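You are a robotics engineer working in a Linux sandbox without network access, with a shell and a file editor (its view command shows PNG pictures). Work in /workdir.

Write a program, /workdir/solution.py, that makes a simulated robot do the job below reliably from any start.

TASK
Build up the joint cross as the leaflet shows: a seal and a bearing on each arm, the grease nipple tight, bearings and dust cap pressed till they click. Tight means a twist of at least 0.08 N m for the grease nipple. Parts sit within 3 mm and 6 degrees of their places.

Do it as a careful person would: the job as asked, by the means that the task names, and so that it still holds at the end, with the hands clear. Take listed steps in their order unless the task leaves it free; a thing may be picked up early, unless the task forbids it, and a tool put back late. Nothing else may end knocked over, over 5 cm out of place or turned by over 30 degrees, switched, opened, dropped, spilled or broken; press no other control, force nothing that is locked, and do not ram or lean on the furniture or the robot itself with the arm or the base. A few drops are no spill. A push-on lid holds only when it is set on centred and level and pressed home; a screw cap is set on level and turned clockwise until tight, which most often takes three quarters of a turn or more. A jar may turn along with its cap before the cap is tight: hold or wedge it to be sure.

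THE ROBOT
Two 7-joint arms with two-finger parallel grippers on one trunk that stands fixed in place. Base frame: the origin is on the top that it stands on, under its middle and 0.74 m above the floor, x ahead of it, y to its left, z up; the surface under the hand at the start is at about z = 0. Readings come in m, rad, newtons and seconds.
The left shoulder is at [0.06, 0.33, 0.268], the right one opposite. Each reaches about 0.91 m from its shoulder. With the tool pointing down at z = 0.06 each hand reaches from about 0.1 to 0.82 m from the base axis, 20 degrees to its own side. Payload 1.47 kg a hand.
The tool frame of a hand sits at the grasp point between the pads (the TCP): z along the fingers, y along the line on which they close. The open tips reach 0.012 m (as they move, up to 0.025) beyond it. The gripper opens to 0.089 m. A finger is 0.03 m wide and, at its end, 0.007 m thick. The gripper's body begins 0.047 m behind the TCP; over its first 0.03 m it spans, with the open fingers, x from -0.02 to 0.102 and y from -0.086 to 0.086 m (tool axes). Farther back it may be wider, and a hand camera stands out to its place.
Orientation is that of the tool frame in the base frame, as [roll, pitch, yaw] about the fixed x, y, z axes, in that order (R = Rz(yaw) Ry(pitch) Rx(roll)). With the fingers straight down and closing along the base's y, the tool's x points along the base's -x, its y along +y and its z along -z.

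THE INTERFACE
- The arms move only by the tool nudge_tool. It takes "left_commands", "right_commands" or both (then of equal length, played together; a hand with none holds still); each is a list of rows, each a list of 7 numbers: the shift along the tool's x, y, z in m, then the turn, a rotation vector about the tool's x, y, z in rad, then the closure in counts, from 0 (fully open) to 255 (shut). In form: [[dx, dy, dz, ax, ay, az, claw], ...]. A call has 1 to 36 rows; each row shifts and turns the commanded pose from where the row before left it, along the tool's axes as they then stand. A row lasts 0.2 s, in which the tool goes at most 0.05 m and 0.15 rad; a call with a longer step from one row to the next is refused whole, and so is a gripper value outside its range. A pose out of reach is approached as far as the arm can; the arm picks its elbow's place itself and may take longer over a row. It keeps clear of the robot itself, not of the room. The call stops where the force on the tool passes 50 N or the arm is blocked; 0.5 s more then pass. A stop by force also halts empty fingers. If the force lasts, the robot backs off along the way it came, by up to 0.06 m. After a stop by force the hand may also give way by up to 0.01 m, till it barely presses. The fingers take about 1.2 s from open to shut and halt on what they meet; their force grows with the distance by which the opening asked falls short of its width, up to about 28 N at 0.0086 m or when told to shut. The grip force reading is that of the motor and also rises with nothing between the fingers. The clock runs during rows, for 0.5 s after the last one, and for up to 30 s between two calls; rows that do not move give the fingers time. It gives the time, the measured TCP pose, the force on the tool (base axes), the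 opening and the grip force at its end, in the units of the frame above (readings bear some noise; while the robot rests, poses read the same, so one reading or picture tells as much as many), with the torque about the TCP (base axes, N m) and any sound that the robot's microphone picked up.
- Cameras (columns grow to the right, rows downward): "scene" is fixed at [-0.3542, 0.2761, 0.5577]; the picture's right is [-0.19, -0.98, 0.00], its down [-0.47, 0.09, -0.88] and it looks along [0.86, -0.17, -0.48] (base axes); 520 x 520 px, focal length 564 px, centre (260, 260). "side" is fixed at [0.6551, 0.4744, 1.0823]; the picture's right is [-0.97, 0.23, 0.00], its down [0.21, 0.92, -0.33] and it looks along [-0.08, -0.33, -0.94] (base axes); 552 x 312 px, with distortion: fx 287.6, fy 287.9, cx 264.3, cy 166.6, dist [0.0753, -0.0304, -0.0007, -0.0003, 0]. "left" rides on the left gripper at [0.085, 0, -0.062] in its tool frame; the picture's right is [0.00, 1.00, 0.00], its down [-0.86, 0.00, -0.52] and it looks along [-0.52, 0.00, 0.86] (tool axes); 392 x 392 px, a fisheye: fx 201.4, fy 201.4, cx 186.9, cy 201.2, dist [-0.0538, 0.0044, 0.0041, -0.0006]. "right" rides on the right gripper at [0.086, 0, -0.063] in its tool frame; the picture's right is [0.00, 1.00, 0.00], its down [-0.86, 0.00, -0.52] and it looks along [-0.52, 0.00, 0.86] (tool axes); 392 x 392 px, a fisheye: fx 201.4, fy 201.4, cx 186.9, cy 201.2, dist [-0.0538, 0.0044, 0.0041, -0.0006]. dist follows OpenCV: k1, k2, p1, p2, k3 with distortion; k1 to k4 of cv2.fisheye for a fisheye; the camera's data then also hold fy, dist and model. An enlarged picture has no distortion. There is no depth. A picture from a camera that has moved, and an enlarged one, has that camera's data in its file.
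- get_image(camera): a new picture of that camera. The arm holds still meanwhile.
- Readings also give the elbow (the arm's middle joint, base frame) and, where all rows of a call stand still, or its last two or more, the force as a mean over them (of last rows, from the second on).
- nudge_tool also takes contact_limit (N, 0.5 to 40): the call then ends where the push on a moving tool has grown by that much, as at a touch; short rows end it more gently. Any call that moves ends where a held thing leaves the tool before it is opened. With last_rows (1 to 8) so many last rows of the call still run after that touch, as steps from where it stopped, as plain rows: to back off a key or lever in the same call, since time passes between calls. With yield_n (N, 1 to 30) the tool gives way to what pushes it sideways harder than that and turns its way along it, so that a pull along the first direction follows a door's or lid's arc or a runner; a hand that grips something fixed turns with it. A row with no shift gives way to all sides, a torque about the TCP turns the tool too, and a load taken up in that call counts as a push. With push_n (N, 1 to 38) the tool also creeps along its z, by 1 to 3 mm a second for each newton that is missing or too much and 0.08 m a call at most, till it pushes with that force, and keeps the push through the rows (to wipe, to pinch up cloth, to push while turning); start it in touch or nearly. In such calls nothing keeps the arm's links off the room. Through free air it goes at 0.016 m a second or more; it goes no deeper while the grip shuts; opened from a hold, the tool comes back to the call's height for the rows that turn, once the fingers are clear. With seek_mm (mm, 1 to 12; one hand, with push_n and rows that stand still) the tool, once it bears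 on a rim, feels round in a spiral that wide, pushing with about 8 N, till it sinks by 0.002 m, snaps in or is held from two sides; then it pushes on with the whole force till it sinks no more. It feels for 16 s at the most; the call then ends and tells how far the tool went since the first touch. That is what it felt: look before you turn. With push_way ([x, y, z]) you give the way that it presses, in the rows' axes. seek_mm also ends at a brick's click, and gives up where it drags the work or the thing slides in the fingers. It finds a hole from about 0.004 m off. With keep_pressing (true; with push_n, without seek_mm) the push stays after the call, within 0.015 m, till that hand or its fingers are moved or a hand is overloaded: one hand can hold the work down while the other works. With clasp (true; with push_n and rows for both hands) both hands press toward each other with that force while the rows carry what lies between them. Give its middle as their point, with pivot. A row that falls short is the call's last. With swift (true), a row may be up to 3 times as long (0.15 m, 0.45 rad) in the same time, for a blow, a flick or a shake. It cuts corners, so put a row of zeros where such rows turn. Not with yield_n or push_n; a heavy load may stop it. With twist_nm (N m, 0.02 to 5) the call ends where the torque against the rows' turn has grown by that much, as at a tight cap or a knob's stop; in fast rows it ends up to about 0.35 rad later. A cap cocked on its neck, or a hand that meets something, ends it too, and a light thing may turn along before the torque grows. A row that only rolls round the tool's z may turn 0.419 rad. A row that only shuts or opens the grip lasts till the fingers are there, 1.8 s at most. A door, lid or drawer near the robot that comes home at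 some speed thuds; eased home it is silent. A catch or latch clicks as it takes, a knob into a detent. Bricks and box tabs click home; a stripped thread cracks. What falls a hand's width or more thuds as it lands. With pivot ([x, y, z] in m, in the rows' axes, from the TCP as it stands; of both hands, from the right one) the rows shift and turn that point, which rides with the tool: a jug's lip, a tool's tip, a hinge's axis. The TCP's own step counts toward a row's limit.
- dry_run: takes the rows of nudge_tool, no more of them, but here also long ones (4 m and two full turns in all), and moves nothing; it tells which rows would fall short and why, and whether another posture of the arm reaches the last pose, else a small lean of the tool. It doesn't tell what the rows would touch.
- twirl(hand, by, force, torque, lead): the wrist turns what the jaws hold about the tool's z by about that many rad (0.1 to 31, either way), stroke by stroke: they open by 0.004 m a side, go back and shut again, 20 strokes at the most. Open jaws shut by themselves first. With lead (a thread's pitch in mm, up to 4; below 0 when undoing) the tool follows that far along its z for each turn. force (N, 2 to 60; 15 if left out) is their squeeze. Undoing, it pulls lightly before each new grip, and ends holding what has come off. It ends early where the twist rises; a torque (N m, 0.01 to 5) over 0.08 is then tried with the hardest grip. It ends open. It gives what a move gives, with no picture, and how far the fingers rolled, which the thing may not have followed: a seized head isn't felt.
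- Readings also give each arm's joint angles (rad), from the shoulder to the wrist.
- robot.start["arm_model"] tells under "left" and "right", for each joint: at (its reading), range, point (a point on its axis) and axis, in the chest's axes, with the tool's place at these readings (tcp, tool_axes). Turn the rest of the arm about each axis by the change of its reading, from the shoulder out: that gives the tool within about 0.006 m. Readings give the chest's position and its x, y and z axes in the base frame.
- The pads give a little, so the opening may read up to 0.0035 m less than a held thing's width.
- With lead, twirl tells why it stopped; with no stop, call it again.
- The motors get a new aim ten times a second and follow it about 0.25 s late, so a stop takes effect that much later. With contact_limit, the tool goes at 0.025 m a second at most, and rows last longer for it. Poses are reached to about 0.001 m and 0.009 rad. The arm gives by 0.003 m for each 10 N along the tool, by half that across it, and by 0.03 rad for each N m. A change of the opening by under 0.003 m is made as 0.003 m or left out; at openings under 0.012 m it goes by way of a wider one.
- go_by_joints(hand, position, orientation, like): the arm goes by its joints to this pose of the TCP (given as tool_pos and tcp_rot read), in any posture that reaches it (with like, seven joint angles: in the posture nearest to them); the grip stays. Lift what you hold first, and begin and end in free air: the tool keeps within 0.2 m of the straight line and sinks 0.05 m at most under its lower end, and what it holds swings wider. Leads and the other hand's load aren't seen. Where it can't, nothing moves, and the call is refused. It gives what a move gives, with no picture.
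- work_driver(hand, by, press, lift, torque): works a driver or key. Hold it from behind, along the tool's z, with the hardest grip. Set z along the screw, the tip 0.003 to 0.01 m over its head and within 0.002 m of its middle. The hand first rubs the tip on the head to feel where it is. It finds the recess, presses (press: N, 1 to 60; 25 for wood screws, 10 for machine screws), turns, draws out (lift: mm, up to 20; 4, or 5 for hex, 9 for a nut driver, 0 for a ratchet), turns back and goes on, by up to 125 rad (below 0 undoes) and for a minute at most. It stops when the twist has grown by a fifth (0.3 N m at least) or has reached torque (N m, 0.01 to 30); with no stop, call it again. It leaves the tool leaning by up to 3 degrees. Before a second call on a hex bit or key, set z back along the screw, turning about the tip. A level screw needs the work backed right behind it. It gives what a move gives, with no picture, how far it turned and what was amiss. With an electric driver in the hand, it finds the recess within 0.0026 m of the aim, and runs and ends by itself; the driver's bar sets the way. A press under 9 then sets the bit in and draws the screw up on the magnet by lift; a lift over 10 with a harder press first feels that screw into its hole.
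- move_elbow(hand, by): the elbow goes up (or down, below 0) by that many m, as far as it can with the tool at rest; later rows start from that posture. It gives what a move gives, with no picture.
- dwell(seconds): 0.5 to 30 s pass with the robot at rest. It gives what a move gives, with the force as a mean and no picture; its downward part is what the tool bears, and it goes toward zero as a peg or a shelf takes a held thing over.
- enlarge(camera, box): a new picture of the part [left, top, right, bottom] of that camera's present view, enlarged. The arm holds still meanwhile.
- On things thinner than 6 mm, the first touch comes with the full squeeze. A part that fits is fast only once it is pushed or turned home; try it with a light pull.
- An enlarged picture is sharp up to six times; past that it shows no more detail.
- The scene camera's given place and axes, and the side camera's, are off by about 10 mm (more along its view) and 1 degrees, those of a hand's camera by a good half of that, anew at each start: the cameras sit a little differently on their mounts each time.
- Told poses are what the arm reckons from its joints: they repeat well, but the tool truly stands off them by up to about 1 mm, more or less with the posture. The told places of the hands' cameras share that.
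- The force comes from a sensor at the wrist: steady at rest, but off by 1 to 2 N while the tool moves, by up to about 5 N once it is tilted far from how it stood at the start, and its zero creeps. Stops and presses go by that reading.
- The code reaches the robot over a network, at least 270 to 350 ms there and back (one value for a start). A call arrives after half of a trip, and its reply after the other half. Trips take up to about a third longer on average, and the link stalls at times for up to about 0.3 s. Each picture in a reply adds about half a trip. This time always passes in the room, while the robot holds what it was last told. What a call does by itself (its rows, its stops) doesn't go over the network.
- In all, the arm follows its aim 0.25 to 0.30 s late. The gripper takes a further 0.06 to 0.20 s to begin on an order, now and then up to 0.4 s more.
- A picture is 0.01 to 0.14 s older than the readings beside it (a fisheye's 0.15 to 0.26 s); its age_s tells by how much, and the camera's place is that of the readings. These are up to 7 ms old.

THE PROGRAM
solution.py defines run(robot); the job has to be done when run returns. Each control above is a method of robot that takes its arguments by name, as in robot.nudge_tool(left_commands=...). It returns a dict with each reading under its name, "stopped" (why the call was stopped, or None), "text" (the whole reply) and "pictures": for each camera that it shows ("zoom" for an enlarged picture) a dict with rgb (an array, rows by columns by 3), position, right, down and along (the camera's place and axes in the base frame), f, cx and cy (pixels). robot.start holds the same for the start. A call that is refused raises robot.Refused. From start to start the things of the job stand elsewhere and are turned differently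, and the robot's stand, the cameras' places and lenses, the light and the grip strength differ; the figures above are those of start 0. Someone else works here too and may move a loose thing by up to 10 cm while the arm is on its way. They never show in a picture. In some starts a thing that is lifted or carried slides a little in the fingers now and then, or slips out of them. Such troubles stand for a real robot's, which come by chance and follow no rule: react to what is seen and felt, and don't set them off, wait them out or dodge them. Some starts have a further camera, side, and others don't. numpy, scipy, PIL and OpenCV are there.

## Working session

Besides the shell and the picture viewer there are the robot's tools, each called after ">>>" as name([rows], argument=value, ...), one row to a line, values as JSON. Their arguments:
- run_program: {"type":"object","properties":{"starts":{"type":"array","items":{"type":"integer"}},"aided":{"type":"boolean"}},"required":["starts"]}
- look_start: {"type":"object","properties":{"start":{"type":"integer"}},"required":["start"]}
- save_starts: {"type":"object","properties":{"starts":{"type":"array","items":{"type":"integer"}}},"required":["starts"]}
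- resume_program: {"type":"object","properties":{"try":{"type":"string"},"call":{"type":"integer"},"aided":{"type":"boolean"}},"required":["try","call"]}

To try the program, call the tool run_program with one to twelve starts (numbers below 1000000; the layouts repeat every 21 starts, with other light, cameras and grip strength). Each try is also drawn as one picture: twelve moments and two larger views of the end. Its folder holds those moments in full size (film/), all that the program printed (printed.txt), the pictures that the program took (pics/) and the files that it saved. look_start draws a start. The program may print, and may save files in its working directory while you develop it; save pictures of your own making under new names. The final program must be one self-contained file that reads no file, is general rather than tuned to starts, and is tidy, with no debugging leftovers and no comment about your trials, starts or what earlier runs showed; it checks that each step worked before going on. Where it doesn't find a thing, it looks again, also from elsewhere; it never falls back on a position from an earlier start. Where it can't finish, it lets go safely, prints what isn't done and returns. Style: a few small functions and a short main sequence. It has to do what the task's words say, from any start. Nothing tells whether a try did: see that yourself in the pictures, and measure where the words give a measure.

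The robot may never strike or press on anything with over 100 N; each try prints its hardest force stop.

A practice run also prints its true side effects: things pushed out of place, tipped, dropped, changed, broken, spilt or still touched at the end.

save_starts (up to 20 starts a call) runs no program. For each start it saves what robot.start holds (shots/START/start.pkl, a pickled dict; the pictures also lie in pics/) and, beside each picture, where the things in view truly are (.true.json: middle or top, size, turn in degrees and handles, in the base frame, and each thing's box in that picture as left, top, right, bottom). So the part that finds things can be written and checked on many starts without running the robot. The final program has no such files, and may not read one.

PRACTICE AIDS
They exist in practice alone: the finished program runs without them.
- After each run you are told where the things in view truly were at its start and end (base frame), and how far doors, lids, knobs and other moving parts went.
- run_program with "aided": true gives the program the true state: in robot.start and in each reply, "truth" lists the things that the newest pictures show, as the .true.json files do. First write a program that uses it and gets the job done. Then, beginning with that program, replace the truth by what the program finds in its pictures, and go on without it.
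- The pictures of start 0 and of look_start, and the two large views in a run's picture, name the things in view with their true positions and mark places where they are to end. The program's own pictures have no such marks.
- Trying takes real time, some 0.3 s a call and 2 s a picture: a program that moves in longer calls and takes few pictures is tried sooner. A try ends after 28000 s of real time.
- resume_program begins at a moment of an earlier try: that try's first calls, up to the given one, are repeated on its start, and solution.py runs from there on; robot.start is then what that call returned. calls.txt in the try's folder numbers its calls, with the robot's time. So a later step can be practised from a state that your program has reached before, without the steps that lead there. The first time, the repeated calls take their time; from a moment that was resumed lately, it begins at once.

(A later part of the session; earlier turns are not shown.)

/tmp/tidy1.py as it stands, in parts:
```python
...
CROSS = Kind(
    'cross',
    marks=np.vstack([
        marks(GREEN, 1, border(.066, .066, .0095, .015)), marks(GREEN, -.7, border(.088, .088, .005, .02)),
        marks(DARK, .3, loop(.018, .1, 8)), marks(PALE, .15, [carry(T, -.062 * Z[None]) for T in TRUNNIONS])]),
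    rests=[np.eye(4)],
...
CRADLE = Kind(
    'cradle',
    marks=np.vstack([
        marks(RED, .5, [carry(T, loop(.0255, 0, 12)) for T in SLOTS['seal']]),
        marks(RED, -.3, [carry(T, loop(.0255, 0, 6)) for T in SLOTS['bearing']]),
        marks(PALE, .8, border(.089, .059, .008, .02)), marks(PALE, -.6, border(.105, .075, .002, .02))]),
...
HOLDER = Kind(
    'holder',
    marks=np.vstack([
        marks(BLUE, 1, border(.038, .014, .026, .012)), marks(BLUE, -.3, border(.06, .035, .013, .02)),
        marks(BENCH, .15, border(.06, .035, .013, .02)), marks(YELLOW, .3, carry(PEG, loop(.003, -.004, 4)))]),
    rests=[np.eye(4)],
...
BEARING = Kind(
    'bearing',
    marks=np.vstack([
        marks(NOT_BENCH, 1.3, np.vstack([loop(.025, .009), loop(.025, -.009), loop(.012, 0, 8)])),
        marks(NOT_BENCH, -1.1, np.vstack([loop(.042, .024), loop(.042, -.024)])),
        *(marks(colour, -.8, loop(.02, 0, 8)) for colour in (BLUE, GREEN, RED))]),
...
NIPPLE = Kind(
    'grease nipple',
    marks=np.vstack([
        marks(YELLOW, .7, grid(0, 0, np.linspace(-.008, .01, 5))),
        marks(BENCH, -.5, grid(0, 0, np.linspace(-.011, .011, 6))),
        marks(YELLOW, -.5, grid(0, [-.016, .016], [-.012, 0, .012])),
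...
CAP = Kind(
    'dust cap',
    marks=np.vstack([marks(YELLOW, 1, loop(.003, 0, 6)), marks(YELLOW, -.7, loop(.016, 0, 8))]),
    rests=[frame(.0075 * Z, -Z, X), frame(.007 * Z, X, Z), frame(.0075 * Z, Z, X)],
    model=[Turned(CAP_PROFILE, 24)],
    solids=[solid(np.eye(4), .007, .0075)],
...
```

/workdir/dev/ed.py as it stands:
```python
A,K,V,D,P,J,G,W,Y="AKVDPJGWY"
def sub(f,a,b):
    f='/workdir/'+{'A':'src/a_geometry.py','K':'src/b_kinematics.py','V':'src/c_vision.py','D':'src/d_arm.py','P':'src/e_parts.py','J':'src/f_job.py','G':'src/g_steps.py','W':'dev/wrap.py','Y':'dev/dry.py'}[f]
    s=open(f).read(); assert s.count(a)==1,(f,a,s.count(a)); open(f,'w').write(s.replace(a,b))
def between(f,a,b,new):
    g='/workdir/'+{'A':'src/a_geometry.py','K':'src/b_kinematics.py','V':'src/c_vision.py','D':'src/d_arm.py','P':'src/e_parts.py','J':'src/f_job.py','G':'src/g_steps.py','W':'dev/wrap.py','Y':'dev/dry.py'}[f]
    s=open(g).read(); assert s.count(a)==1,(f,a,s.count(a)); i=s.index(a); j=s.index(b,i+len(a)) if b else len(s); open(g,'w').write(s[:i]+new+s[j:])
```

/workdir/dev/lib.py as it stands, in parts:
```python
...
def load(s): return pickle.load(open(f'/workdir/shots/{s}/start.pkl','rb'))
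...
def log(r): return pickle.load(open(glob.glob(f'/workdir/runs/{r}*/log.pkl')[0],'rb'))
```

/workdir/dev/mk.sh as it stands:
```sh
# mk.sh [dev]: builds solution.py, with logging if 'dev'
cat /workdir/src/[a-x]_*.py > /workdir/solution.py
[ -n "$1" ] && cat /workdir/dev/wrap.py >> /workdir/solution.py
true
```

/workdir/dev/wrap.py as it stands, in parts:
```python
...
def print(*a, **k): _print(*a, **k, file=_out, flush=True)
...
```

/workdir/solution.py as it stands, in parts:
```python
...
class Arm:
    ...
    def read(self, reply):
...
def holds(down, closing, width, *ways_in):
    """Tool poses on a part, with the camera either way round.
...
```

```bash
cd /workdir && export OMP_NUM_THREADS=1 && cat src/[a-x]_*.py > /tmp/old_sol.py && python3 /tmp/tidy1.py && sh dev/mk.sh && awk 'length>120 {print FILENAME": "FNR": "$0}' solution.py; wc -l solution.py; cat > /tmp/cmp.py <<'E'
import numpy as np,pickle
o={};n={}
exec(open('/tmp/old_sol.py').read(),o); exec(open('/workdir/solution.py').read(),n)
def same(a,b,p):
    if hasattr(a,'to_own'): return same(vars(a),vars(b),p)
    if isinstance(a,dict): return all([same(a[k],b[k],p+[k]) for k in a])
    if isinstance(a,(list,tuple)):
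        if len(a)!=len(b): print('len',p,len(a),len(b)); return False
        return all([same(x,y,p+[i]) for i,(x,y) in enumerate(zip(a,b))])
    ok=(a==b) if isinstance(a,(str,type(None))) else np.shape(a)==np.shape(b) and np.allclose(a,b,atol=1e-12)
    if not ok and p[-1] in (0,'edges') : print('diff',p)
    return ok
for k in o:
    if k.isupper() and k in n: 
        if not same(o[k],n[k],[k]): print('DIFF',k)
a=np.array(o['NIPPLE'].holds[3].tools).reshape(-1,16); b=np.array(n['NIPPLE'].holds[3].tools).reshape(-1,16)
print(a.shape,b.shape,o['cdist'](a,b).min(1).max())
print(np.abs(o['hand_balls'](.03)-n['hand_balls'](.03)).max())
# fits
L=pickle.load(open('/workdir/runs/037_start77/log.pkl','rb'))
class D: pass
for e in L[3:60:4]:
    R=[]
    for m in (o,n):
        vs=[]
        for v in e['views']:
            d=D(); d.pose,d.width,d.mount=v['tool'],.03,v['mount']; vs.append(m['View'](v['data'],d))
        kind=next(m[k] for k in 'SEAL BEARING NIPPLE CAP CRADLE HOLDER CROSS'.split() if m[k].name==e['name'])
        r=m['best_fit'](kind.model,[e['T']],vs,e['slack'],e['blockers'],e['axes'],(.7,))
        s=m['scan'](kind.model,[e['T']],vs,m['disc'](0,.006,.002))[0]
        R.append(np.r_[r[0].ravel(),r[1],s.ravel(),m['likeness'](vs,kind.marks,r[0])])
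    print(e['name'],'%.1e'%np.abs(R[0]-R[1]).max(),end='; ')
E
python3 /tmp/cmp.py; (python3 dev/dry.py 0 1 2 3 > /tmp/dry_c.txt 2>&1 &) ;  python3 dev/dry.py 13 19 20 | cut -c1-250; sleep 45; cut -c1-250 /tmp/dry_c.txt
```

```text
1731 solution.py
(276, 16) (276, 16) 0.0
0.0
holder 2.1e-14; cradle 0.0e+00; seal 0.0e+00; seal 1.6e-13; cradle 9.1e-15; cradle 0.0e+00; cradle 2.3e-14; cradle 5.0e-16; seal 5.4e-13; cradle 0.0e+00; cross 8.1e-20; cradle 8.8e-15; seal 4.0e-14; seal 2.1e-13; seal 0.0e+00; 13 t17 calls 516 low 0.014 Rg1/22>22 Rs0/0>0 Rs0/0>14 Rs0/0>0 Rs0/0>60 Rb0/27>27 Rb0/0>0 Rb0/0>15 Rb0/0>15 Rg0/5>84 twirl36 Rd0/22>22
19 t21 calls 481 low 0.043 Rs0/15>0 Rs0/15>0 Rs0/0>30 Rs0/0>45 Rb0/22>22 Rb0/0>15 Rb0/0>30 Rb0/0>30 Rg0/5>84 twirl36 Rd0/34>34
20 t17 calls 497 low 0.040 Ls0/0>0 Ls0/45>0 Ls0/15 OUT[-0.53 -0.45  0.    3.05  0.36  0.71 -2.37]>0 Ls0/29>0 Lb0/0>0 Lb0/22>22 Lb0/15>0 Lb0/0>0 Lg3/22>22 Lg0/5>84 twirl36 Ld0/22>22
0 t26 calls 479 low 0.041 Ls0/0>0 Ls0/0>0 Ls0/0>0 Ls0/45>0 Lb0/0>0 Lb0/15>15 Lb0/15>0 Lb1/40>0 Lb0/0>0 Lg2/5>5 Lg0/5>84 twirl36 Ld0/0>0
1 t24 calls 664 low -0.012 Rg2/31>31 Ls2/29>29 Ls0/0>0 Ls2/29>29 Ls0/0>30 Ls0/0>15 Ls0/45>14 Rb0/30>0 Lb0/15>0 Lb0/27>27 Rb0/30>29 Rg4/65>24 twirl14 Rd0/0>0
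2 t15 calls 498 low -0.014 Rg2/0>0 Rs0/0>0 Rs0/0>0 Rs0/14>15 Ls0/30>0 Lb0/0>0 Lb0/0>0 Lb0/14>15 Lb0/30>14 Lg0/5>84 twirl36 Ld0/22>22
```

```bash
cd /workdir && rm -rf src_bak9 && cp -r src src_bak9 && sh dev/mk.sh dev && cat dev/msg.sh
```

```text
# messages of tries
for d in /workdir/runs/$1*; do echo "== $(basename $d): $(grep -v '^   \|^\[' $d/log.txt | uniq -c | sed 's/^ *//; s/^1 //; s/the //g' | tr '\n' ';' | cut -c1-${2:-420})"; done
```

>>> run_program(starts=[92,93,94,95,96,97,98,99,100,101,102,127])

```text
start 92: the program ran to its end; ended at 1097 s after 587 calls; force stops 0; side effects: none; picture: runs/038_start92/film.png
truly, at the start (base frame, m): red seal middle [0.436, 0.004, 0.037], turned 2.0 degrees; red seal middle [0.535, 0.008, 0.037], turned 2.0 degrees; red seal middle [0.155, 0.045, 0.037], turned -29.0 degrees; red seal middle [0.242, -0.003, 0.037], turned -29.0 degrees; needle bearing middle [0.432, 0.078, 0.038], turned 2.0 degrees; needle bearing middle [0.532, 0.083, 0.038], turned 2.0 degrees; needle bearing middle [0.191, 0.111, 0.038], turned -29.0 degrees; needle bearing middle [0.279, 0.062, 0.038], turned -29.0 degrees; grease nipple middle [0.577, -0.123, 0.009], turned -149.0 degrees; yellow dust cap middle [0.806, -0.222, 0.034], turned 54.0 degrees; leaflet middle [0.57, 0.269, 0.133], turned -4.0 degrees; bearing cradle middle [0.484, 0.046, 0.008], turned 2.0 degrees; bearing cradle middle [0.218, 0.056, 0.008], turned -29.0 degrees
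truly, at the end (base frame, m): red seal middle [0.644, -0.009, 0.077], turned 45.0 degrees; red seal middle [0.716, -0.081, 0.078], turned -135.0 degrees; red seal middle [0.716, -0.009, 0.077], turned -45.0 degrees; red seal middle [0.644, -0.081, 0.077], turned 135.0 degrees; needle bearing middle [0.73, 0.005, 0.078], turned -45.0 degrees; needle bearing middle [0.63, 0.005, 0.078], turned 45.0 degrees; needle bearing middle [0.73, -0.094, 0.078], turned -135.0 degrees; needle bearing middle [0.63, -0.094, 0.078], turned 135.0 degrees; grease nipple middle [0.68, -0.045, 0.119], turned 180.0 degrees; yellow dust cap middle [0.68, -0.045, 0.131], turned 74.0 degrees; leaflet middle [0.57, 0.269, 0.133], turned -4.0 degrees

start 93: the program ran to its end; ended at 990 s after 548 calls; force stops 0; side effects: none; picture: runs/038_start93/film.png
truly, at the start (base frame, m): red seal middle [0.628, 0.109, 0.037], turned 176.0 degrees; red seal middle [0.528, 0.116, 0.037], turned 176.0 degrees; red seal middle [0.876, 0.129, 0.037], turned -168.0 degrees; red seal middle [0.778, 0.109, 0.037], turned -168.0 degrees; needle bearing middle [0.622, 0.034, 0.038], turned 176.0 degrees; needle bearing middle [0.523, 0.041, 0.038], turned 176.0 degrees; needle bearing middle [0.891, 0.056, 0.038], turned -168.0 degrees; needle bearing middle [0.793, 0.035, 0.038], turned -168.0 degrees; grease nipple middle [0.466, -0.04, 0.009], turned 155.0 degrees; yellow dust cap middle [0.199, 0.157, 0.034], turned -119.0 degrees; nipple holder middle [0.22, 0.145, 0.017], turned 151.0 degrees; leaflet middle [0.62, -0.3, 0.133], turned 178.0 degrees
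truly, at the end (base frame, m): red seal middle [0.406, 0.009, 0.078], turned -135.0 degrees; red seal middle [0.334, 0.009, 0.078], turned 135.0 degrees; red seal middle [0.334, 0.081, 0.077], turned 45.0 degrees; red seal middle [0.406, 0.081, 0.077], turned -45.0 degrees; needle bearing middle [0.32, 0.095, 0.078], turned 45.0 degrees; needle bearing middle [0.32, -0.005, 0.078], turned 135.0 degrees; needle bearing middle [0.42, -0.005, 0.078], turned -135.0 degrees; needle bearing middle [0.42, 0.094, 0.078], turned -45.0 degrees; grease nipple middle [0.37, 0.045, 0.119], turned 168.0 degrees; yellow dust cap middle [0.37, 0.045, 0.131], turned -164.0 degrees; nipple holder middle [0.221, 0.145, 0.017], turned 151.0 degrees; bearing cradle middle [0.575, 0.073, 0.008], turned 176.0 degrees; leaflet middle [0.62, -0.3, 0.133], turned 178.0 degrees

start 94: the program ran to its end; ended at 1026 s after 570 calls; force stops 0; side effects: none; picture: runs/038_start94/film.png
truly, at the start (base frame, m): red seal middle [0.384, -0.082, 0.037], turned -19.0 degrees; red seal middle [0.478, -0.115, 0.037], turned -19.0 degrees; red seal middle [0.157, -0.055, 0.037], turned 26.0 degrees; red seal middle [0.246, -0.011, 0.037], turned 26.0 degrees; needle bearing middle [0.408, -0.011, 0.038], turned -19.0 degrees; needle bearing middle [0.503, -0.044, 0.038], turned -19.0 degrees; needle bearing middle [0.124, 0.013, 0.038], turned 26.0 degrees; needle bearing middle [0.214, 0.057, 0.038], turned 26.0 degrees; grease nipple middle [0.605, 0.056, 0.009], turned 32.0 degrees; yellow dust cap middle [0.886, -0.038, 0.034], turned 108.0 degrees; leaflet middle [0.608, 0.24, 0.133], turned 2.0 degrees; bearing cradle middle [0.444, -0.061, 0.008], turned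 -19.0 degrees; bearing cradle middle [0.184, 0.003, 0.008], turned 26.0 degrees
truly, at the end (base frame, m): red seal middle [0.716, -0.081, 0.077], turned -135.0 degrees; red seal middle [0.644, -0.081, 0.077], turned 135.0 degrees; red seal middle [0.716, -0.009, 0.077], turned -45.0 degrees; red seal middle [0.644, -0.009, 0.078], turned 45.0 degrees; needle bearing middle [0.73, 0.005, 0.078], turned -45.0 degrees; needle bearing middle [0.63, 0.005, 0.078], turned 45.0 degrees; needle bearing middle [0.73, -0.095, 0.078], turned -135.0 degrees; needle bearing middle [0.63, -0.095, 0.078], turned 135.0 degrees; grease nipple middle [0.68, -0.045, 0.119], turned -178.0 degrees; yellow dust cap middle [0.68, -0.045, 0.131], turned -179.0 degrees; leaflet middle [0.608, 0.24, 0.133], turned 2.0 degrees

start 95: the program ran to its end; ended at 1047 s after 558 calls; force stops 0; side effects: none; picture: runs/038_start95/film.png
truly, at the start (base frame, m): red seal middle [0.424, -0.035, 0.037], turned -28.0 degrees; red seal middle [0.513, -0.081, 0.037], turned -28.0 degrees; red seal middle [0.171, -0.158, 0.037], turned 11.0 degrees; red seal middle [0.269, -0.139, 0.037], turned 11.0 degrees; needle bearing middle [0.459, 0.032, 0.038], turned -28.0 degrees; needle bearing middle [0.547, -0.015, 0.038], turned -28.0 degrees; needle bearing middle [0.157, -0.084, 0.038], turned 11.0 degrees; needle bearing middle [0.255, -0.065, 0.038], turned 11.0 degrees; grease nipple middle [0.559, -0.162, 0.009], turned 84.0 degrees; yellow dust cap middle [0.891, -0.239, 0.034], turned 104.0 degrees; bearing cradle middle [0.487, -0.023, 0.008], turned -28.0 degrees; leaflet middle [0.573, 0.312, 0.133], turned 4.0 degrees; bearing cradle middle [0.212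, -0.109, 0.008], turned 11.0 degrees
truly, at the end (base frame, m): red seal middle [0.716, -0.131, 0.078], turned -135.0 degrees; red seal middle [0.644, -0.131, 0.077], turned 135.0 degrees; red seal middle [0.716, -0.059, 0.077], turned -45.0 degrees; red seal middle [0.644, -0.059, 0.077], turned 45.0 degrees; needle bearing middle [0.63, -0.045, 0.078], turned 45.0 degrees; needle bearing middle [0.73, -0.045, 0.078], turned -45.0 degrees; needle bearing middle [0.73, -0.144, 0.078], turned -135.0 degrees; needle bearing middle [0.63, -0.144, 0.078], turned 135.0 degrees; grease nipple middle [0.68, -0.095, 0.119], turned -170.0 degrees; yellow dust cap middle [0.68, -0.095, 0.131], turned 45.0 degrees; leaflet middle [0.573, 0.312, 0.133], turned 4.0 degrees

start 96: the program ran to its end; ended at 1063 s after 524 calls; force stops 0; side effects: none; picture: runs/038_start96/film.png
truly, at the start (base frame, m): red seal middle [0.114, -0.067, 0.037], turned -76.0 degrees; red seal middle [0.139, -0.163, 0.037], turned -76.0 degrees; red seal middle [0.117, 0.216, 0.037], turned -100.0 degrees; red seal middle [0.1, 0.118, 0.037], turned -100.0 degrees; needle bearing middle [0.187, -0.048, 0.038], turned -76.0 degrees; needle bearing middle [0.212, -0.145, 0.038], turned -76.0 degrees; needle bearing middle [0.191, 0.204, 0.038], turned -100.0 degrees; needle bearing middle [0.174, 0.105, 0.038], turned -100.0 degrees; grease nipple middle [0.262, -0.527, 0.009], turned 70.0 degrees; yellow dust cap middle [0.329, -0.582, 0.034], turned -1.0 degrees; leaflet middle [0.606, -0.184, 0.133], turned -90.0 degrees; nipple holder middle [0.329, -0.558, 0.017], turned -91.0 degrees
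truly, at the end (base frame, m): red seal middle [0.291, -0.294, 0.077], turned -45.0 degrees; red seal middle [0.291, -0.366, 0.077], turned -135.0 degrees; red seal middle [0.219, -0.294, 0.078], turned 45.0 degrees; red seal middle [0.219, -0.366, 0.077], turned 135.0 degrees; needle bearing middle [0.305, -0.38, 0.078], turned -135.0 degrees; needle bearing middle [0.305, -0.28, 0.078], turned -45.0 degrees; needle bearing middle [0.205, -0.38, 0.078], turned 135.0 degrees; needle bearing middle [0.205, -0.28, 0.078], turned 45.0 degrees; grease nipple middle [0.255, -0.33, 0.119], turned 173.0 degrees; yellow dust cap middle [0.255, -0.33, 0.131], turned -105.0 degrees

start 97: the program ran to its end; ended at 1018 s after 570 calls; force stops 0; side effects: none; picture: runs/038_start97/film.png
truly, at the start (base frame, m): red seal middle [0.388, -0.101, 0.037], turned 5.0 degrees; red seal middle [0.487, -0.092, 0.037], turned 5.0 degrees; red seal middle [0.178, -0.112, 0.037], turned 38.0 degrees; red seal middle [0.256, -0.05, 0.037], turned 38.0 degrees; needle bearing middle [0.381, -0.026, 0.038], turned 5.0 degrees; needle bearing middle [0.481, -0.017, 0.038], turned 5.0 degrees; needle bearing middle [0.132, -0.053, 0.038], turned 38.0 degrees; needle bearing middle [0.21, 0.009, 0.038], turned 38.0 degrees; grease nipple middle [0.566, -0.081, 0.009], turned -58.0 degrees; yellow dust cap middle [0.769, -0.243, 0.034], turned 88.0 degrees; bearing cradle middle [0.434, -0.056, 0.008], turned 5.0 degrees; leaflet middle [0.624, 0.213, 0.133], turned -5.0 degrees; bearing cradle middle [0.192, -0.05, 0.008], turned 38.0 degrees
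truly, at the end (base frame, m): red seal middle [0.644, -0.059, 0.077], turned 45.0 degrees; red seal middle [0.716, -0.131, 0.077], turned -135.0 degrees; red seal middle [0.716, -0.058, 0.077], turned -45.0 degrees; red seal middle [0.644, -0.131, 0.078], turned 135.0 degrees; needle bearing middle [0.63, -0.144, 0.078], turned 135.0 degrees; needle bearing middle [0.73, -0.045, 0.078], turned -45.0 degrees; needle bearing middle [0.63, -0.045, 0.078], turned 45.0 degrees; needle bearing middle [0.73, -0.144, 0.078], turned -135.0 degrees; grease nipple middle [0.68, -0.095, 0.119], turned -179.0 degrees; yellow dust cap middle [0.68, -0.095, 0.131], turned 122.0 degrees

start 98: the program ran to its end; ended at 1706 s after 968 calls; force stops 0; side effects: none; picture: runs/038_start98/film.png
truly, at the start (base frame, m): red seal middle [0.17, -0.06, 0.037], turned -105.0 degrees; red seal middle [0.145, -0.157, 0.037], turned -105.0 degrees; red seal middle [0.156, 0.18, 0.037], turned -111.0 degrees; red seal middle [0.12, 0.087, 0.037], turned -111.0 degrees; needle bearing middle [0.243, -0.079, 0.038], turned -105.0 degrees; needle bearing middle [0.218, -0.176, 0.038], turned -105.0 degrees; needle bearing middle [0.226, 0.153, 0.038], turned -111.0 degrees; needle bearing middle [0.19, 0.06, 0.038], turned -111.0 degrees; grease nipple middle [0.261, -0.604, 0.009], turned 121.0 degrees; yellow dust cap middle [0.283, -0.496, 0.034], turned -23.0 degrees; leaflet middle [0.55, -0.067, 0.133], turned -100.0 degrees; nipple holder middle [0.292, -0.474, 0.017], turned -113.0 degrees
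truly, at the end (base frame, m): red seal middle [0.291, -0.366, 0.077], turned 46.0 degrees; red seal middle [0.291, -0.294, 0.077], turned 135.0 degrees; red seal middle [0.298, -0.373, 0.077], turned -134.0 degrees; red seal middle [0.219, -0.294, 0.077], turned -135.0 degrees; needle bearing middle [0.243, -0.079, 0.038], turned -105.0 degrees; needle bearing middle [0.218, -0.176, 0.038], turned -105.0 degrees; needle bearing middle [0.226, 0.153, 0.038], turned -111.0 degrees; needle bearing middle [0.19, 0.06, 0.038], turned -111.0 degrees; grease nipple middle [0.261, -0.604, 0.009], turned 121.0 degrees; yellow dust cap middle [0.283, -0.496, 0.034], turned -23.0 degrees

start 99: the program ran to its end; ended at 1031 s after 566 calls; force stops 0; side effects: none; picture: runs/038_start99/film.png
truly, at the start (base frame, m): red seal middle [0.628, 0.025, 0.037], turned -150.0 degrees; red seal middle [0.541, -0.025, 0.037], turned -150.0 degrees; red seal middle [0.913, 0.114, 0.037], turned 159.0 degrees; red seal middle [0.82, 0.15, 0.037], turned 159.0 degrees; needle bearing middle [0.665, -0.04, 0.038], turned -150.0 degrees; needle bearing middle [0.578, -0.09, 0.038], turned -150.0 degrees; needle bearing middle [0.887, 0.044, 0.038], turned 159.0 degrees; needle bearing middle [0.793, 0.08, 0.038], turned 159.0 degrees; grease nipple middle [0.129, 0.001, 0.009], turned -96.0 degrees; yellow dust cap middle [0.221, 0.173, 0.034], turned -77.0 degrees; leaflet middle [0.549, -0.316, 0.133], turned -177.0 degrees; nipple holder middle [0.245, 0.178, 0.017], turned -167.0 degrees; bearing cradle middle [0.604, -0.035, 0.008], turned -150.0 degrees
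truly, at the end (base frame, m): red seal middle [0.406, 0.081, 0.078], turned -45.0 degrees; red seal middle [0.406, 0.009, 0.078], turned -135.0 degrees; red seal middle [0.334, 0.081, 0.077], turned 45.0 degrees; red seal middle [0.334, 0.009, 0.077], turned 135.0 degrees; needle bearing middle [0.32, -0.005, 0.078], turned 135.0 degrees; needle bearing middle [0.42, -0.005, 0.078], turned -135.0 degrees; needle bearing middle [0.32, 0.095, 0.078], turned 45.0 degrees; needle bearing middle [0.42, 0.094, 0.078], turned -45.0 degrees; grease nipple middle [0.37, 0.045, 0.119], turned 168.0 degrees; yellow dust cap middle [0.37, 0.045, 0.131], turned -118.0 degrees; nipple holder middle [0.245, 0.178, 0.017], turned -167.0 degrees; bearing cradle middle [0.604, -0.035, 0.008], turned -150.0 degrees; leaflet middle [0.549, -0.316, 0.133], turned -177.0 degrees

start 100: the program ran to its end; ended at 962 s after 528 calls; force stops 0; side effects: none; picture: runs/038_start100/film.png
truly, at the start (base frame, m): red seal middle [0.257, -0.171, 0.037], turned -91.0 degrees; red seal middle [0.255, -0.271, 0.037], turned -91.0 degrees; red seal middle [0.124, 0.109, 0.037], turned -83.0 degrees; red seal middle [0.137, 0.01, 0.037], turned -83.0 degrees; needle bearing middle [0.332, -0.172, 0.038], turned -91.0 degrees; needle bearing middle [0.33, -0.272, 0.038], turned -91.0 degrees; needle bearing middle [0.198, 0.119, 0.038], turned -83.0 degrees; needle bearing middle [0.211, 0.02, 0.038], turned -83.0 degrees; grease nipple middle [0.16, -0.538, 0.009], turned -99.0 degrees; yellow dust cap middle [0.211, -0.691, 0.034], turned -9.0 degrees; leaflet middle [0.527, -0.153, 0.133], turned -82.0 degrees; nipple holder middle [0.215, -0.667, 0.017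], turned -99.0 degrees; bearing cradle middle [0.296, -0.222, 0.008], turned -91.0 degrees; bearing cradle middle [0.17, 0.065, 0.008], turned -83.0 degrees
truly, at the end (base frame, m): red seal middle [0.291, -0.394, 0.077], turned -45.0 degrees; red seal middle [0.291, -0.466, 0.077], turned -135.0 degrees; red seal middle [0.219, -0.394, 0.077], turned 45.0 degrees; red seal middle [0.219, -0.466, 0.077], turned 135.0 degrees; needle bearing middle [0.305, -0.38, 0.078], turned -45.0 degrees; needle bearing middle [0.305, -0.48, 0.078], turned -135.0 degrees; needle bearing middle [0.205, -0.38, 0.078], turned 45.0 degrees; needle bearing middle [0.205, -0.48, 0.078], turned 135.0 degrees; grease nipple middle [0.255, -0.43, 0.119], turned -125.0 degrees; yellow dust cap middle [0.255, -0.43, 0.131], turned 29.0 degrees

start 101: the program ran to its end; ended at 956 s after 531 calls; force stops 0; side effects: none; picture: runs/038_start101/film.png
truly, at the start (base frame, m): red seal middle [0.622, 0.187, 0.037], turned -153.0 degrees; red seal middle [0.532, 0.142, 0.037], turned -153.0 degrees; red seal middle [0.889, 0.132, 0.037], turned 169.0 degrees; red seal middle [0.791, 0.151, 0.037], turned 169.0 degrees; needle bearing middle [0.655, 0.12, 0.038], turned -153.0 degrees; needle bearing middle [0.566, 0.075, 0.038], turned -153.0 degrees; needle bearing middle [0.875, 0.058, 0.038], turned 169.0 degrees; needle bearing middle [0.776, 0.078, 0.038], turned 169.0 degrees; grease nipple middle [0.166, -0.003, 0.009], turned -175.0 degrees; yellow dust cap middle [0.184, 0.157, 0.034], turned -91.0 degrees; leaflet middle [0.546, -0.282, 0.133], turned -168.0 degrees; nipple holder middle [0.208, 0.156, 0.017], turned 179.0 degrees;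 bearing cradle middle [0.595, 0.129, 0.008], turned -153.0 degrees
truly, at the end (base frame, m): red seal middle [0.334, 0.009, 0.077], turned 135.0 degrees; red seal middle [0.406, 0.009, 0.078], turned -135.0 degrees; red seal middle [0.406, 0.081, 0.077], turned -45.0 degrees; red seal middle [0.334, 0.081, 0.077], turned 45.0 degrees; needle bearing middle [0.32, 0.095, 0.078], turned 45.0 degrees; needle bearing middle [0.32, -0.005, 0.078], turned 135.0 degrees; needle bearing middle [0.42, -0.005, 0.078], turned -135.0 degrees; needle bearing middle [0.42, 0.094, 0.078], turned -45.0 degrees; grease nipple middle [0.37, 0.045, 0.119], turned -72.0 degrees; yellow dust cap middle [0.37, 0.045, 0.131], turned -138.0 degrees; nipple holder middle [0.207, 0.156, 0.017], turned 179.0 degrees; bearing cradle middle [0.595, 0.129, 0.008], turned -153.0 degrees; leaflet middle [0.546, -0.282, 0.133], turned -168.0 degrees

start 102: the program ran to its end; ended at 990 s after 541 calls; force stops 0; side effects: none; picture: runs/038_start102/film.png
truly, at the start (base frame, m): red seal middle [0.666, -0.005, 0.037], turned 176.0 degrees; red seal middle [0.566, 0.002, 0.037], turned 176.0 degrees; red seal middle [0.848, 0.16, 0.037], turned -178.0 degrees; red seal middle [0.748, 0.157, 0.037], turned -178.0 degrees; needle bearing middle [0.66, -0.08, 0.038], turned 176.0 degrees; needle bearing middle [0.561, -0.072, 0.038], turned 176.0 degrees; needle bearing middle [0.85, 0.085, 0.038], turned -178.0 degrees; needle bearing middle [0.75, 0.082, 0.038], turned -178.0 degrees; grease nipple middle [0.097, 0.127, 0.009], turned 105.0 degrees; yellow dust cap middle [0.204, -0.016, 0.034], turned -121.0 degrees; leaflet middle [0.614, -0.273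, 0.133], turned -169.0 degrees; nipple holder middle [0.225, -0.028, 0.017], turned 149.0 degrees
truly, at the end (base frame, m): red seal middle [0.334, 0.009, 0.078], turned 135.0 degrees; red seal middle [0.406, 0.009, 0.077], turned -135.0 degrees; red seal middle [0.406, 0.081, 0.077], turned -45.0 degrees; red seal middle [0.334, 0.081, 0.078], turned 45.0 degrees; needle bearing middle [0.32, 0.095, 0.078], turned 45.0 degrees; needle bearing middle [0.32, -0.005, 0.078], turned 135.0 degrees; needle bearing middle [0.42, -0.005, 0.078], turned -135.0 degrees; needle bearing middle [0.42, 0.094, 0.078], turned -45.0 degrees; grease nipple middle [0.37, 0.045, 0.119], turned -113.0 degrees; yellow dust cap middle [0.37, 0.045, 0.131], turned -91.0 degrees; nipple holder middle [0.225, -0.028, 0.017], turned 149.0 degrees; bearing cradle middle [0.613, -0.041, 0.008], turned 176.0 degrees; leaflet middle [0.614, -0.273, 0.133], turned -169.0 degrees

start 127: the program ran to its end; ended at 1339 s after 758 calls; force stops 0; side effects: none; picture: runs/038_start127/film.png
truly, at the start (base frame, m): red seal middle [0.555, 0.19, 0.037], turned 174.0 degrees; red seal middle [0.456, 0.201, 0.037], turned 174.0 degrees; red seal middle [0.806, -0.019, 0.037], turned 175.0 degrees; red seal middle [0.706, -0.01, 0.037], turned 175.0 degrees; needle bearing middle [0.547, 0.116, 0.038], turned 174.0 degrees; needle bearing middle [0.448, 0.127, 0.038], turned 174.0 degrees; needle bearing middle [0.799, -0.093, 0.038], turned 175.0 degrees; needle bearing middle [0.7, -0.084, 0.038], turned 175.0 degrees; grease nipple middle [0.18, 0.023, 0.009], turned 39.0 degrees; yellow dust cap middle [0.047, 0.11, 0.034], turned -67.0 degrees; leaflet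 middle [0.531, -0.037, 0.08], turned -86.0 degrees; bearing cradle middle [0.501, 0.156, 0.008], turned 174.0 degrees; bearing cradle middle [0.753, -0.054, 0.008], turned 175.0 degrees
truly, at the end (base frame, m): red seal middle [0.234, 0.009, 0.078], turned 135.0 degrees; red seal middle [0.306, 0.009, 0.077], turned -135.0 degrees; red seal middle [0.306, 0.081, 0.077], turned -45.0 degrees; red seal middle [0.234, 0.081, 0.078], turned 45.0 degrees; needle bearing middle [0.22, 0.095, 0.078], turned 45.0 degrees; needle bearing middle [0.22, -0.005, 0.078], turned 135.0 degrees; needle bearing middle [0.32, -0.005, 0.078], turned -135.0 degrees; needle bearing middle [0.32, 0.095, 0.078], turned -45.0 degrees; grease nipple middle [0.27, 0.045, 0.119], turned -108.0 degrees; yellow dust cap middle [0.27, 0.045, 0.131], turned -105.0 degrees; leaflet middle [0.531, -0.037, 0.08], turned -86.0 degrees
```

```bash
cd /workdir && sh dev/msg.sh 038 600; grep -v "track\|   spot cradle" runs/038_start98/log.txt | cut -c1-200 | sed -n '8,120p'
```

```text
== 038_start100: END calls 528 t 962.0 cpu 51;
== 038_start101: END calls 531 t 955.5 cpu 49;
== 038_start102: END calls 541 t 989.8 cpu 53;
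== 038_start127: END calls 758 t 1338.5 cpu 66;
== 038_start92: END calls 587 t 1096.6 cpu 47;
== 038_start93: END calls 548 t 989.8 cpu 47;
== 038_start94: END calls 570 t 1026.1 cpu 50;
== 038_start95: fingers missed grease nipple;END calls 558 t 1047.1 cpu 45;
== 038_start96: END calls 524 t 1062.4 cpu 43;
== 038_start97: END calls 570 t 1018.1 cpu 45;
== 038_start98: 2 seal cannot be carried on;seal is no longer on cross;seal is nowhere to be seen;seal did not get to its place;2 right arm was stopped on its way;2 seal did not get to its place;seal is not home;3 seal is nowhere to be seen;seal is not home;3 seal is nowhere to be seen;Stopped: seal could not be fitted;Not done: 2 x seal;Not done: 4 x bearing;Not done: 1 x grease nipple;Not done: 1 x dust cap;END calls 968 t 1705.9 cpu 206;
== 038_start99: left arm was stopped on its way;END calls 566 t 1030.8 cpu 51;
   spot holder 0.64 [ 0.285 -0.468  0.   ] x [-0.17 -0.99  0.  ] z [0. 0. 1.]
[30 t61] clear_away ====
   spot grease nipple 0.47 [ 0.26  -0.611  0.008] x [0. 0. 1.] z [-0.14  0.99  0.  ]
   spot grease nipple 0.58 [ 0.259 -0.605  0.008] x [0. 0. 1.] z [0.62 0.79 0.  ]
   spot grease nipple 0.39 [ 0.264 -0.601  0.008] x [0. 0. 1.] z [0.9  0.44 0.  ]
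   spot grease nipple 0.34 [ 0.228 -0.363  0.121] x [0. 0. 1.] z [0.8 0.6 0. ]
   spot grease nipple 0.32 [ 0.298 -0.318  0.121] x [0. 0. 1.] z [-0.09 -1.    0.  ]
   spot grease nipple 0.26 [ 0.285 -0.358  0.121] x [0. 0. 1.] z [-0.39  0.92  0.  ]
   spot grease nipple 0.33 [ 0.26  -0.602  0.008] x [0. 0. 1.] z [-0.25  0.97  0.  ]
   spot grease nipple 0.81 [ 0.26  -0.61   0.008] x [0. 0. 1.] z [-0.35 -0.94  0.  ]
   spot grease nipple 1.07 [ 0.259 -0.606  0.008] x [0. 0. 1.] z [0.85 0.52 0.  ]
   spot grease nipple 1.07 [ 0.259 -0.606  0.008] x [0. 0. 1.] z [0.85 0.52 0.  ]
   #1 inspect grease nipple found 0.77 at [ 0.2607 -0.6053  0.0083] moved [ 0.4  4.4 -0.2] turn [-0.012  0.002 -0.67 ] 
[63 t112] mount ==== seal
   #4 sight seal found 0.95 at [ 0.1452 -0.1567  0.037 ] moved [-0.1  0.3  0. ] turn [ 0.     0.    -0.002] 
[70 t128] take right seal hold 0 tilt 14 aside 0.00 x 0.037
   call 74 nudge_tool   p [ 0.1552 -0.1163  0.0496] F [0.0, 0.1, -0.1] w 0.0297
   call 77 nudge_tool row 8 (right hand): the held thing left the t  p [ 0.1553 -0.1162  0.1193] F [0.0, 0.0, -0.1] w 0.0
[77 t143] put_on w 0.0000
the seal cannot be carried on
[77 t143] recover !!!!
   call 79 nudge_tool   p [ 0.1582 -0.1037  0.1673] F [0.0, 0.0, -0.2] w 0.0
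[79 t148] mount ==== seal
   spot seal 0.99 [ 0.139 -0.158  0.029] x [0. 0. 1.] z [-0.98  0.21  0.  ]
   spot seal 1.00 [ 0.149 -0.161  0.029] x [0. 0. 1.] z [ 0.93 -0.38  0.  ]
   spot seal 1.00 [ 0.139 -0.159  0.029] x [0. 0. 1.] z [ 0.99 -0.14  0.  ]
   #13 inspect seal found 0.77 at [ 0.1462 -0.1568  0.0368] moved [6.8 1.2 7.8] turn [-0.026 -0.137  3.096] 
   spot seal 0.65 [ 0.142 -0.153  0.037] x [-0.02 -0.09  1.  ] z [ 0.96 -0.29 -0.  ]
   #16 sight seal found 0.80 at [ 0.1457 -0.1563  0.0368] moved [-0.6  0.5  0. ] turn [-0.     0.    -0.008] 
[95 t174] take right seal hold 0 tilt 9 aside 0.00 x 0.037
   call 97 nudge_tool   p [ 0.1556 -0.118   0.0522] F [0.1, -0.2, -0.1] w 0.03
[100 t187] put_on w 0.0101
   #17 measure_held seal found 0.78 at [ 0.321  -0.2653  0.0779] moved [-0.5 -0.3  0.3] turn [-0.017  0.024 -0.007] 
   #18 put_on cross found 0.80 at [ 0.255  -0.3298 -0.0001] moved [-0.   0.7 -0.1] turn [0. 0. 0.] 
[120 t220] push_home 
   #19 short_of_seat seal found 0.82 at [ 0.3019 -0.2837  0.0776] moved [ -0.4   0.4 -15.3] turn [-0.001  0.017  0.   ] 
   call 126 nudge_tool   p [ 0.3283 -0.2648  0.0959] F [0.3, -0.5, 0.4] w 0.0451
   #20 short_of_seat seal found 0.71 at [ 0.292  -0.2935  0.078 ] moved [ 0.   0.3 -1.3] turn [ 0.003  0.009 -0.   ] 
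[143 t252] mount ==== seal
   #23 sight seal found 0.85 at [ 0.1703 -0.0594  0.037 ] moved [-0.6  1.2  0. ] turn [0.    0.    0.028] 
[149 t259] take right seal hold 0 tilt 15 aside 0.00 x 0.037
   call 151 nudge_tool   p [ 0.1631 -0.0884  0.0683] F [0.1, -0.1, 0.0] w 0.03
   call 154 nudge_tool row 7 (right hand): the held thing left the t  p [ 0.1636 -0.0885  0.127 ] F [-0.1, -0.2, -0.1] w 0.0
[154 t271] put_on w 0.0000
the seal cannot be carried on
[154 t271] recover !!!!
   call 156 nudge_tool   p [ 0.1664 -0.0759  0.1751] F [0.1, -0.3, -0.1] w 0.0
[156 t275] mount ==== seal
   spot seal 0.62 [ 0.171 -0.064  0.029] x [0. 0. 1.] z [-0.92  0.39  0.  ]
   spot seal 1.00 [ 0.166 -0.054  0.029] x [0. 0. 1.] z [ 0.91 -0.41  0.  ]
   spot seal 0.67 [ 0.17  -0.064  0.029] x [0. 0. 1.] z [-0.92  0.39  0.  ]
   #32 inspect seal found 0.80 at [ 0.1706 -0.0579  0.0363] moved [-0.4  6.4  7.3] turn [-0.025 -0.058 -2.983] 
   spot seal 0.66 [ 0.175 -0.06   0.036] x [-0.01 -0.04  1.  ] z [-0.97  0.25 -0.  ]
   #35 sight seal found 0.91 at [ 0.1707 -0.0584  0.0363] moved [ 0.1 -0.5  0. ] turn [ 0.   -0.   -3.12] 
[172 t298] take right seal hold 0 tilt 2 aside 0.00 x 0.037
   call 176 nudge_tool   p [ 0.1619 -0.0935  0.0595] F [-0.1, -0.1, 0.0] w 0.03
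[179 t313] put_on w 0.0101
   #36 measure_held seal found 0.80 at [ 0.3181 -0.3995  0.0831] moved [ 3.6 -0.2 -4.7] turn [-0.03   0.008  0.004] 
   #37 put_on cross found 0.73 at [ 0.2554 -0.3297  0.0001] moved [0.4 0.9 0.1] turn [0. 0. 0.] 
   feel short 9.9 felt [ 4.2 -7.4 -0.5]
   #38 measure_held seal found 0.99 at [ 0.324  -0.3936  0.0745] moved [-3.3 -0.2  3.2] turn [ 0.007 -0.033 -0.017] 
   #39 put_on cross found 0.74 at [ 0.2556 -0.3299  0.0001] moved [0.5 0.7 0.1] turn [0. 0. 0.] 
   feel short 1.4 felt [ 3.7 -8.3 -0.1]
[218 t364] push_home 
   #40 short_of_seat seal found 0.27 at [ 0.3037 -0.3789  0.0779] moved [ -0.1   0.5 -17.6] turn [-0.003 -0.003 -0.   ] 
the seal is no longer on the cross
[223 t370] recover !!!!
   call 225 nudge_tool   p [ 0.3367 -0.388   0.2035] F [-0.1, 0.0, -0.2] w 0.0451
[225 t375] mount ==== seal
   spot holder 1.35 [ 0.292 -0.476  0.   ] x [-0.45 -0.89  0.  ] z [0. 0. 1.]
   spot seal 0.46 [ 0.309 -0.352  0.029] x [0. 0. 1.] z [-0.89  0.46  0.  ]
   spot holder 0.94 [ 0.295 -0.469  0.   ] x [-0.4  -0.92  0.  ] z [0. 0. 1.]
   spot seal 0.35 [ 0.29  -0.416  0.029] x [0. 0. 1.] z [ 0.83 -0.55  0.  ]
   spot seal 0.62 [ 0.332 -0.418  0.029] x [0. 0. 1.] z [-0.97  0.26  0.  ]
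   spot holder 1.33 [ 0.291 -0.476  0.   ] x [-0.35 -0.94  0.  ] z [0. 0. 1.]
   spot seal 0.32 [ 0.287 -0.396  0.029] x [0. 0. 1.] z [0.7  0.71 0.  ]
   spot holder 1.39 [ 0.292 -0.476  0.   ] x [-0.44 -0.9   0.  ] z [0. 0. 1.]
   spot seal 0.27 [ 0.306 -0.404  0.029] x [0. 0. 1.] z [1.   0.06 0.  ]
   spot holder 1.02 [ 0.294 -0.475  0.   ] x [-0.49 -0.87  0.  ] z [0. 0. 1.]
   spot seal 0.50 [ 0.286 -0.401  0.029] x [0. 0. 1.] z [ 0.86 -0.51  0.  ]
   spot holder 1.35 [ 0.293 -0.477  0.   ] x [-0.37 -0.93  0.  ] z [0. 0. 1.]
   spot seal 0.34 [ 0.306 -0.395  0.029] x [0. 0. 1.] z [0.85 0.52 0.  ]
   #55 inspect seal found 0.59 at [ 0.2782 -0.4008  0.03  ] moved [-54.1  17.2   1. ] turn [0.01  0.118 2.859] 
   spot seal 0.35 [ 0.323 -0.477  0.029] x [0. 0. 1.] z [0.74 0.68 0.  ]
   spot seal 0.34 [ 0.336 -0.312  0.029] x [0. 0. 1.] z [ 1.   -0.02  0.  ]
   spot seal 0.62 [ 0.28  -0.361  0.029] x [0. 0. 1.] z [-0.86  0.51  0.  ]
   spot holder 1.38 [ 0.294 -0.471  0.   ] x [-0.45 -0.89  0.  ] z [0. 0. 1.]
   spot seal 0.31 [ 0.305 -0.381  0.029] x [0. 0. 1.] z [ 0.85 -0.52  0.  ]
   spot holder 1.23 [ 0.312 -0.459  0.   ] x [-0.51 -0.86  0.  ] z [0. 0. 1.]
   spot seal 0.35 [ 0.287 -0.399  0.029] x [0. 0. 1.] z [-0.55  0.83  0.  ]
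   spot holder 1.38 [ 0.294 -0.471  0.   ] x [-0.47 -0.88  0.  ] z [0. 0. 1.]
   spot seal 0.31 [ 0.309 -0.379  0.029] x [0. 0. 1.] z [-0.9   0.43  0.  ]
   spot seal 0.39 [ 0.274 -0.395  0.029] x [0. 0. 1.] z [-0.46 -0.89  0.  ]
   spot seal 0.29 [ 0.573 -0.515  0.029] x [0. 0. 1.] z [0.58 0.81 0.  ]
   spot seal 0.00 [-0.01   0.235  0.029] x [0. 0. 1.] z [1. 0. 0.]
   spot seal 0.34 [0.148 0.068 0.029] x [0. 0. 1.] z [-0.09  1.    0.  ]
   spot seal 0.36 [0.131 0.171 0.029] x [0. 0. 1.] z [ 0.52 -0.85  0.  ]
   spot seal 0.18 [0.125 0.111 0.029] x [0. 0. 1.] z [ 0.91 -0.43  0.  ]
   spot seal 0.35 [0.144 0.101 0.029] x [0. 0. 1.] z [-0.61  0.79  0.  ]
   spot seal 0.38 [0.18  0.184 0.029] x [0. 0. 1.] z [-0.73  0.68  0.  ]
   spot seal 0.27 [0.148 0.149 0.029] x [0. 0. 1.] z [0.92 0.4  0.  ]
the seal is nowhere to be seen
[305 t523] recover !!!!
   call 307 nudge_tool   p [0.175  0.2887 0.285 ] F [-0.2, -0.2, -0.1] w 0.0451
[307 t528] mount ==== seal
   #64 sight seal found 0.86 at [0.1196 0.0873 0.037 ] moved [-0.4 -0.3  0. ] turn [0.    0.    0.033] 
[312 t535] take right seal hold 0 tilt 0 aside 0.00 x 0.037
   call 316 nudge_tool   p [0.1079 0.0517 0.0594] F [-0.1, 0.1, -0.3] w 0.03
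[319 t550] put_on w 0.0101
   call 335 nudge_tool row 13 (right hand): changed by as much as wa  p [ 0.2997 -0.4201  0.1146] F [-0.5, -1.1, -0.9] w 0.0101
the seal did not get to its place
[335 t570] recover !!!!
   call 337 nudge_tool   p [ 0.3097 -0.4104  0.1634] F [-0.5, 0.1, -0.7] w 0.0101
```

```bash
cd /workdir && export OMP_NUM_THREADS=1 && cat dev/ov.py; python3 dev/ov.py 038_start98 36 38 40 19 20 55
```

```text
# ov.py run idx... : overlays of logged fits
exec(open('/workdir/dev/lib.py').read())
L=log(sys.argv[1]); ims=[]
for i in map(int,sys.argv[2:]):
    e=L[i]
    for v in unlog(e)[:6]:
        m=model_of(e); im=overlay(v,[(m,e['R'])],420/max(v.size),e['blockers']); cv2.putText(im,'%d %.2f'%(i,e['found']),(4,16),0,.55,(0,255,255),1); ims.append(im)
sheet(ims,min(3,len(ims)))
```

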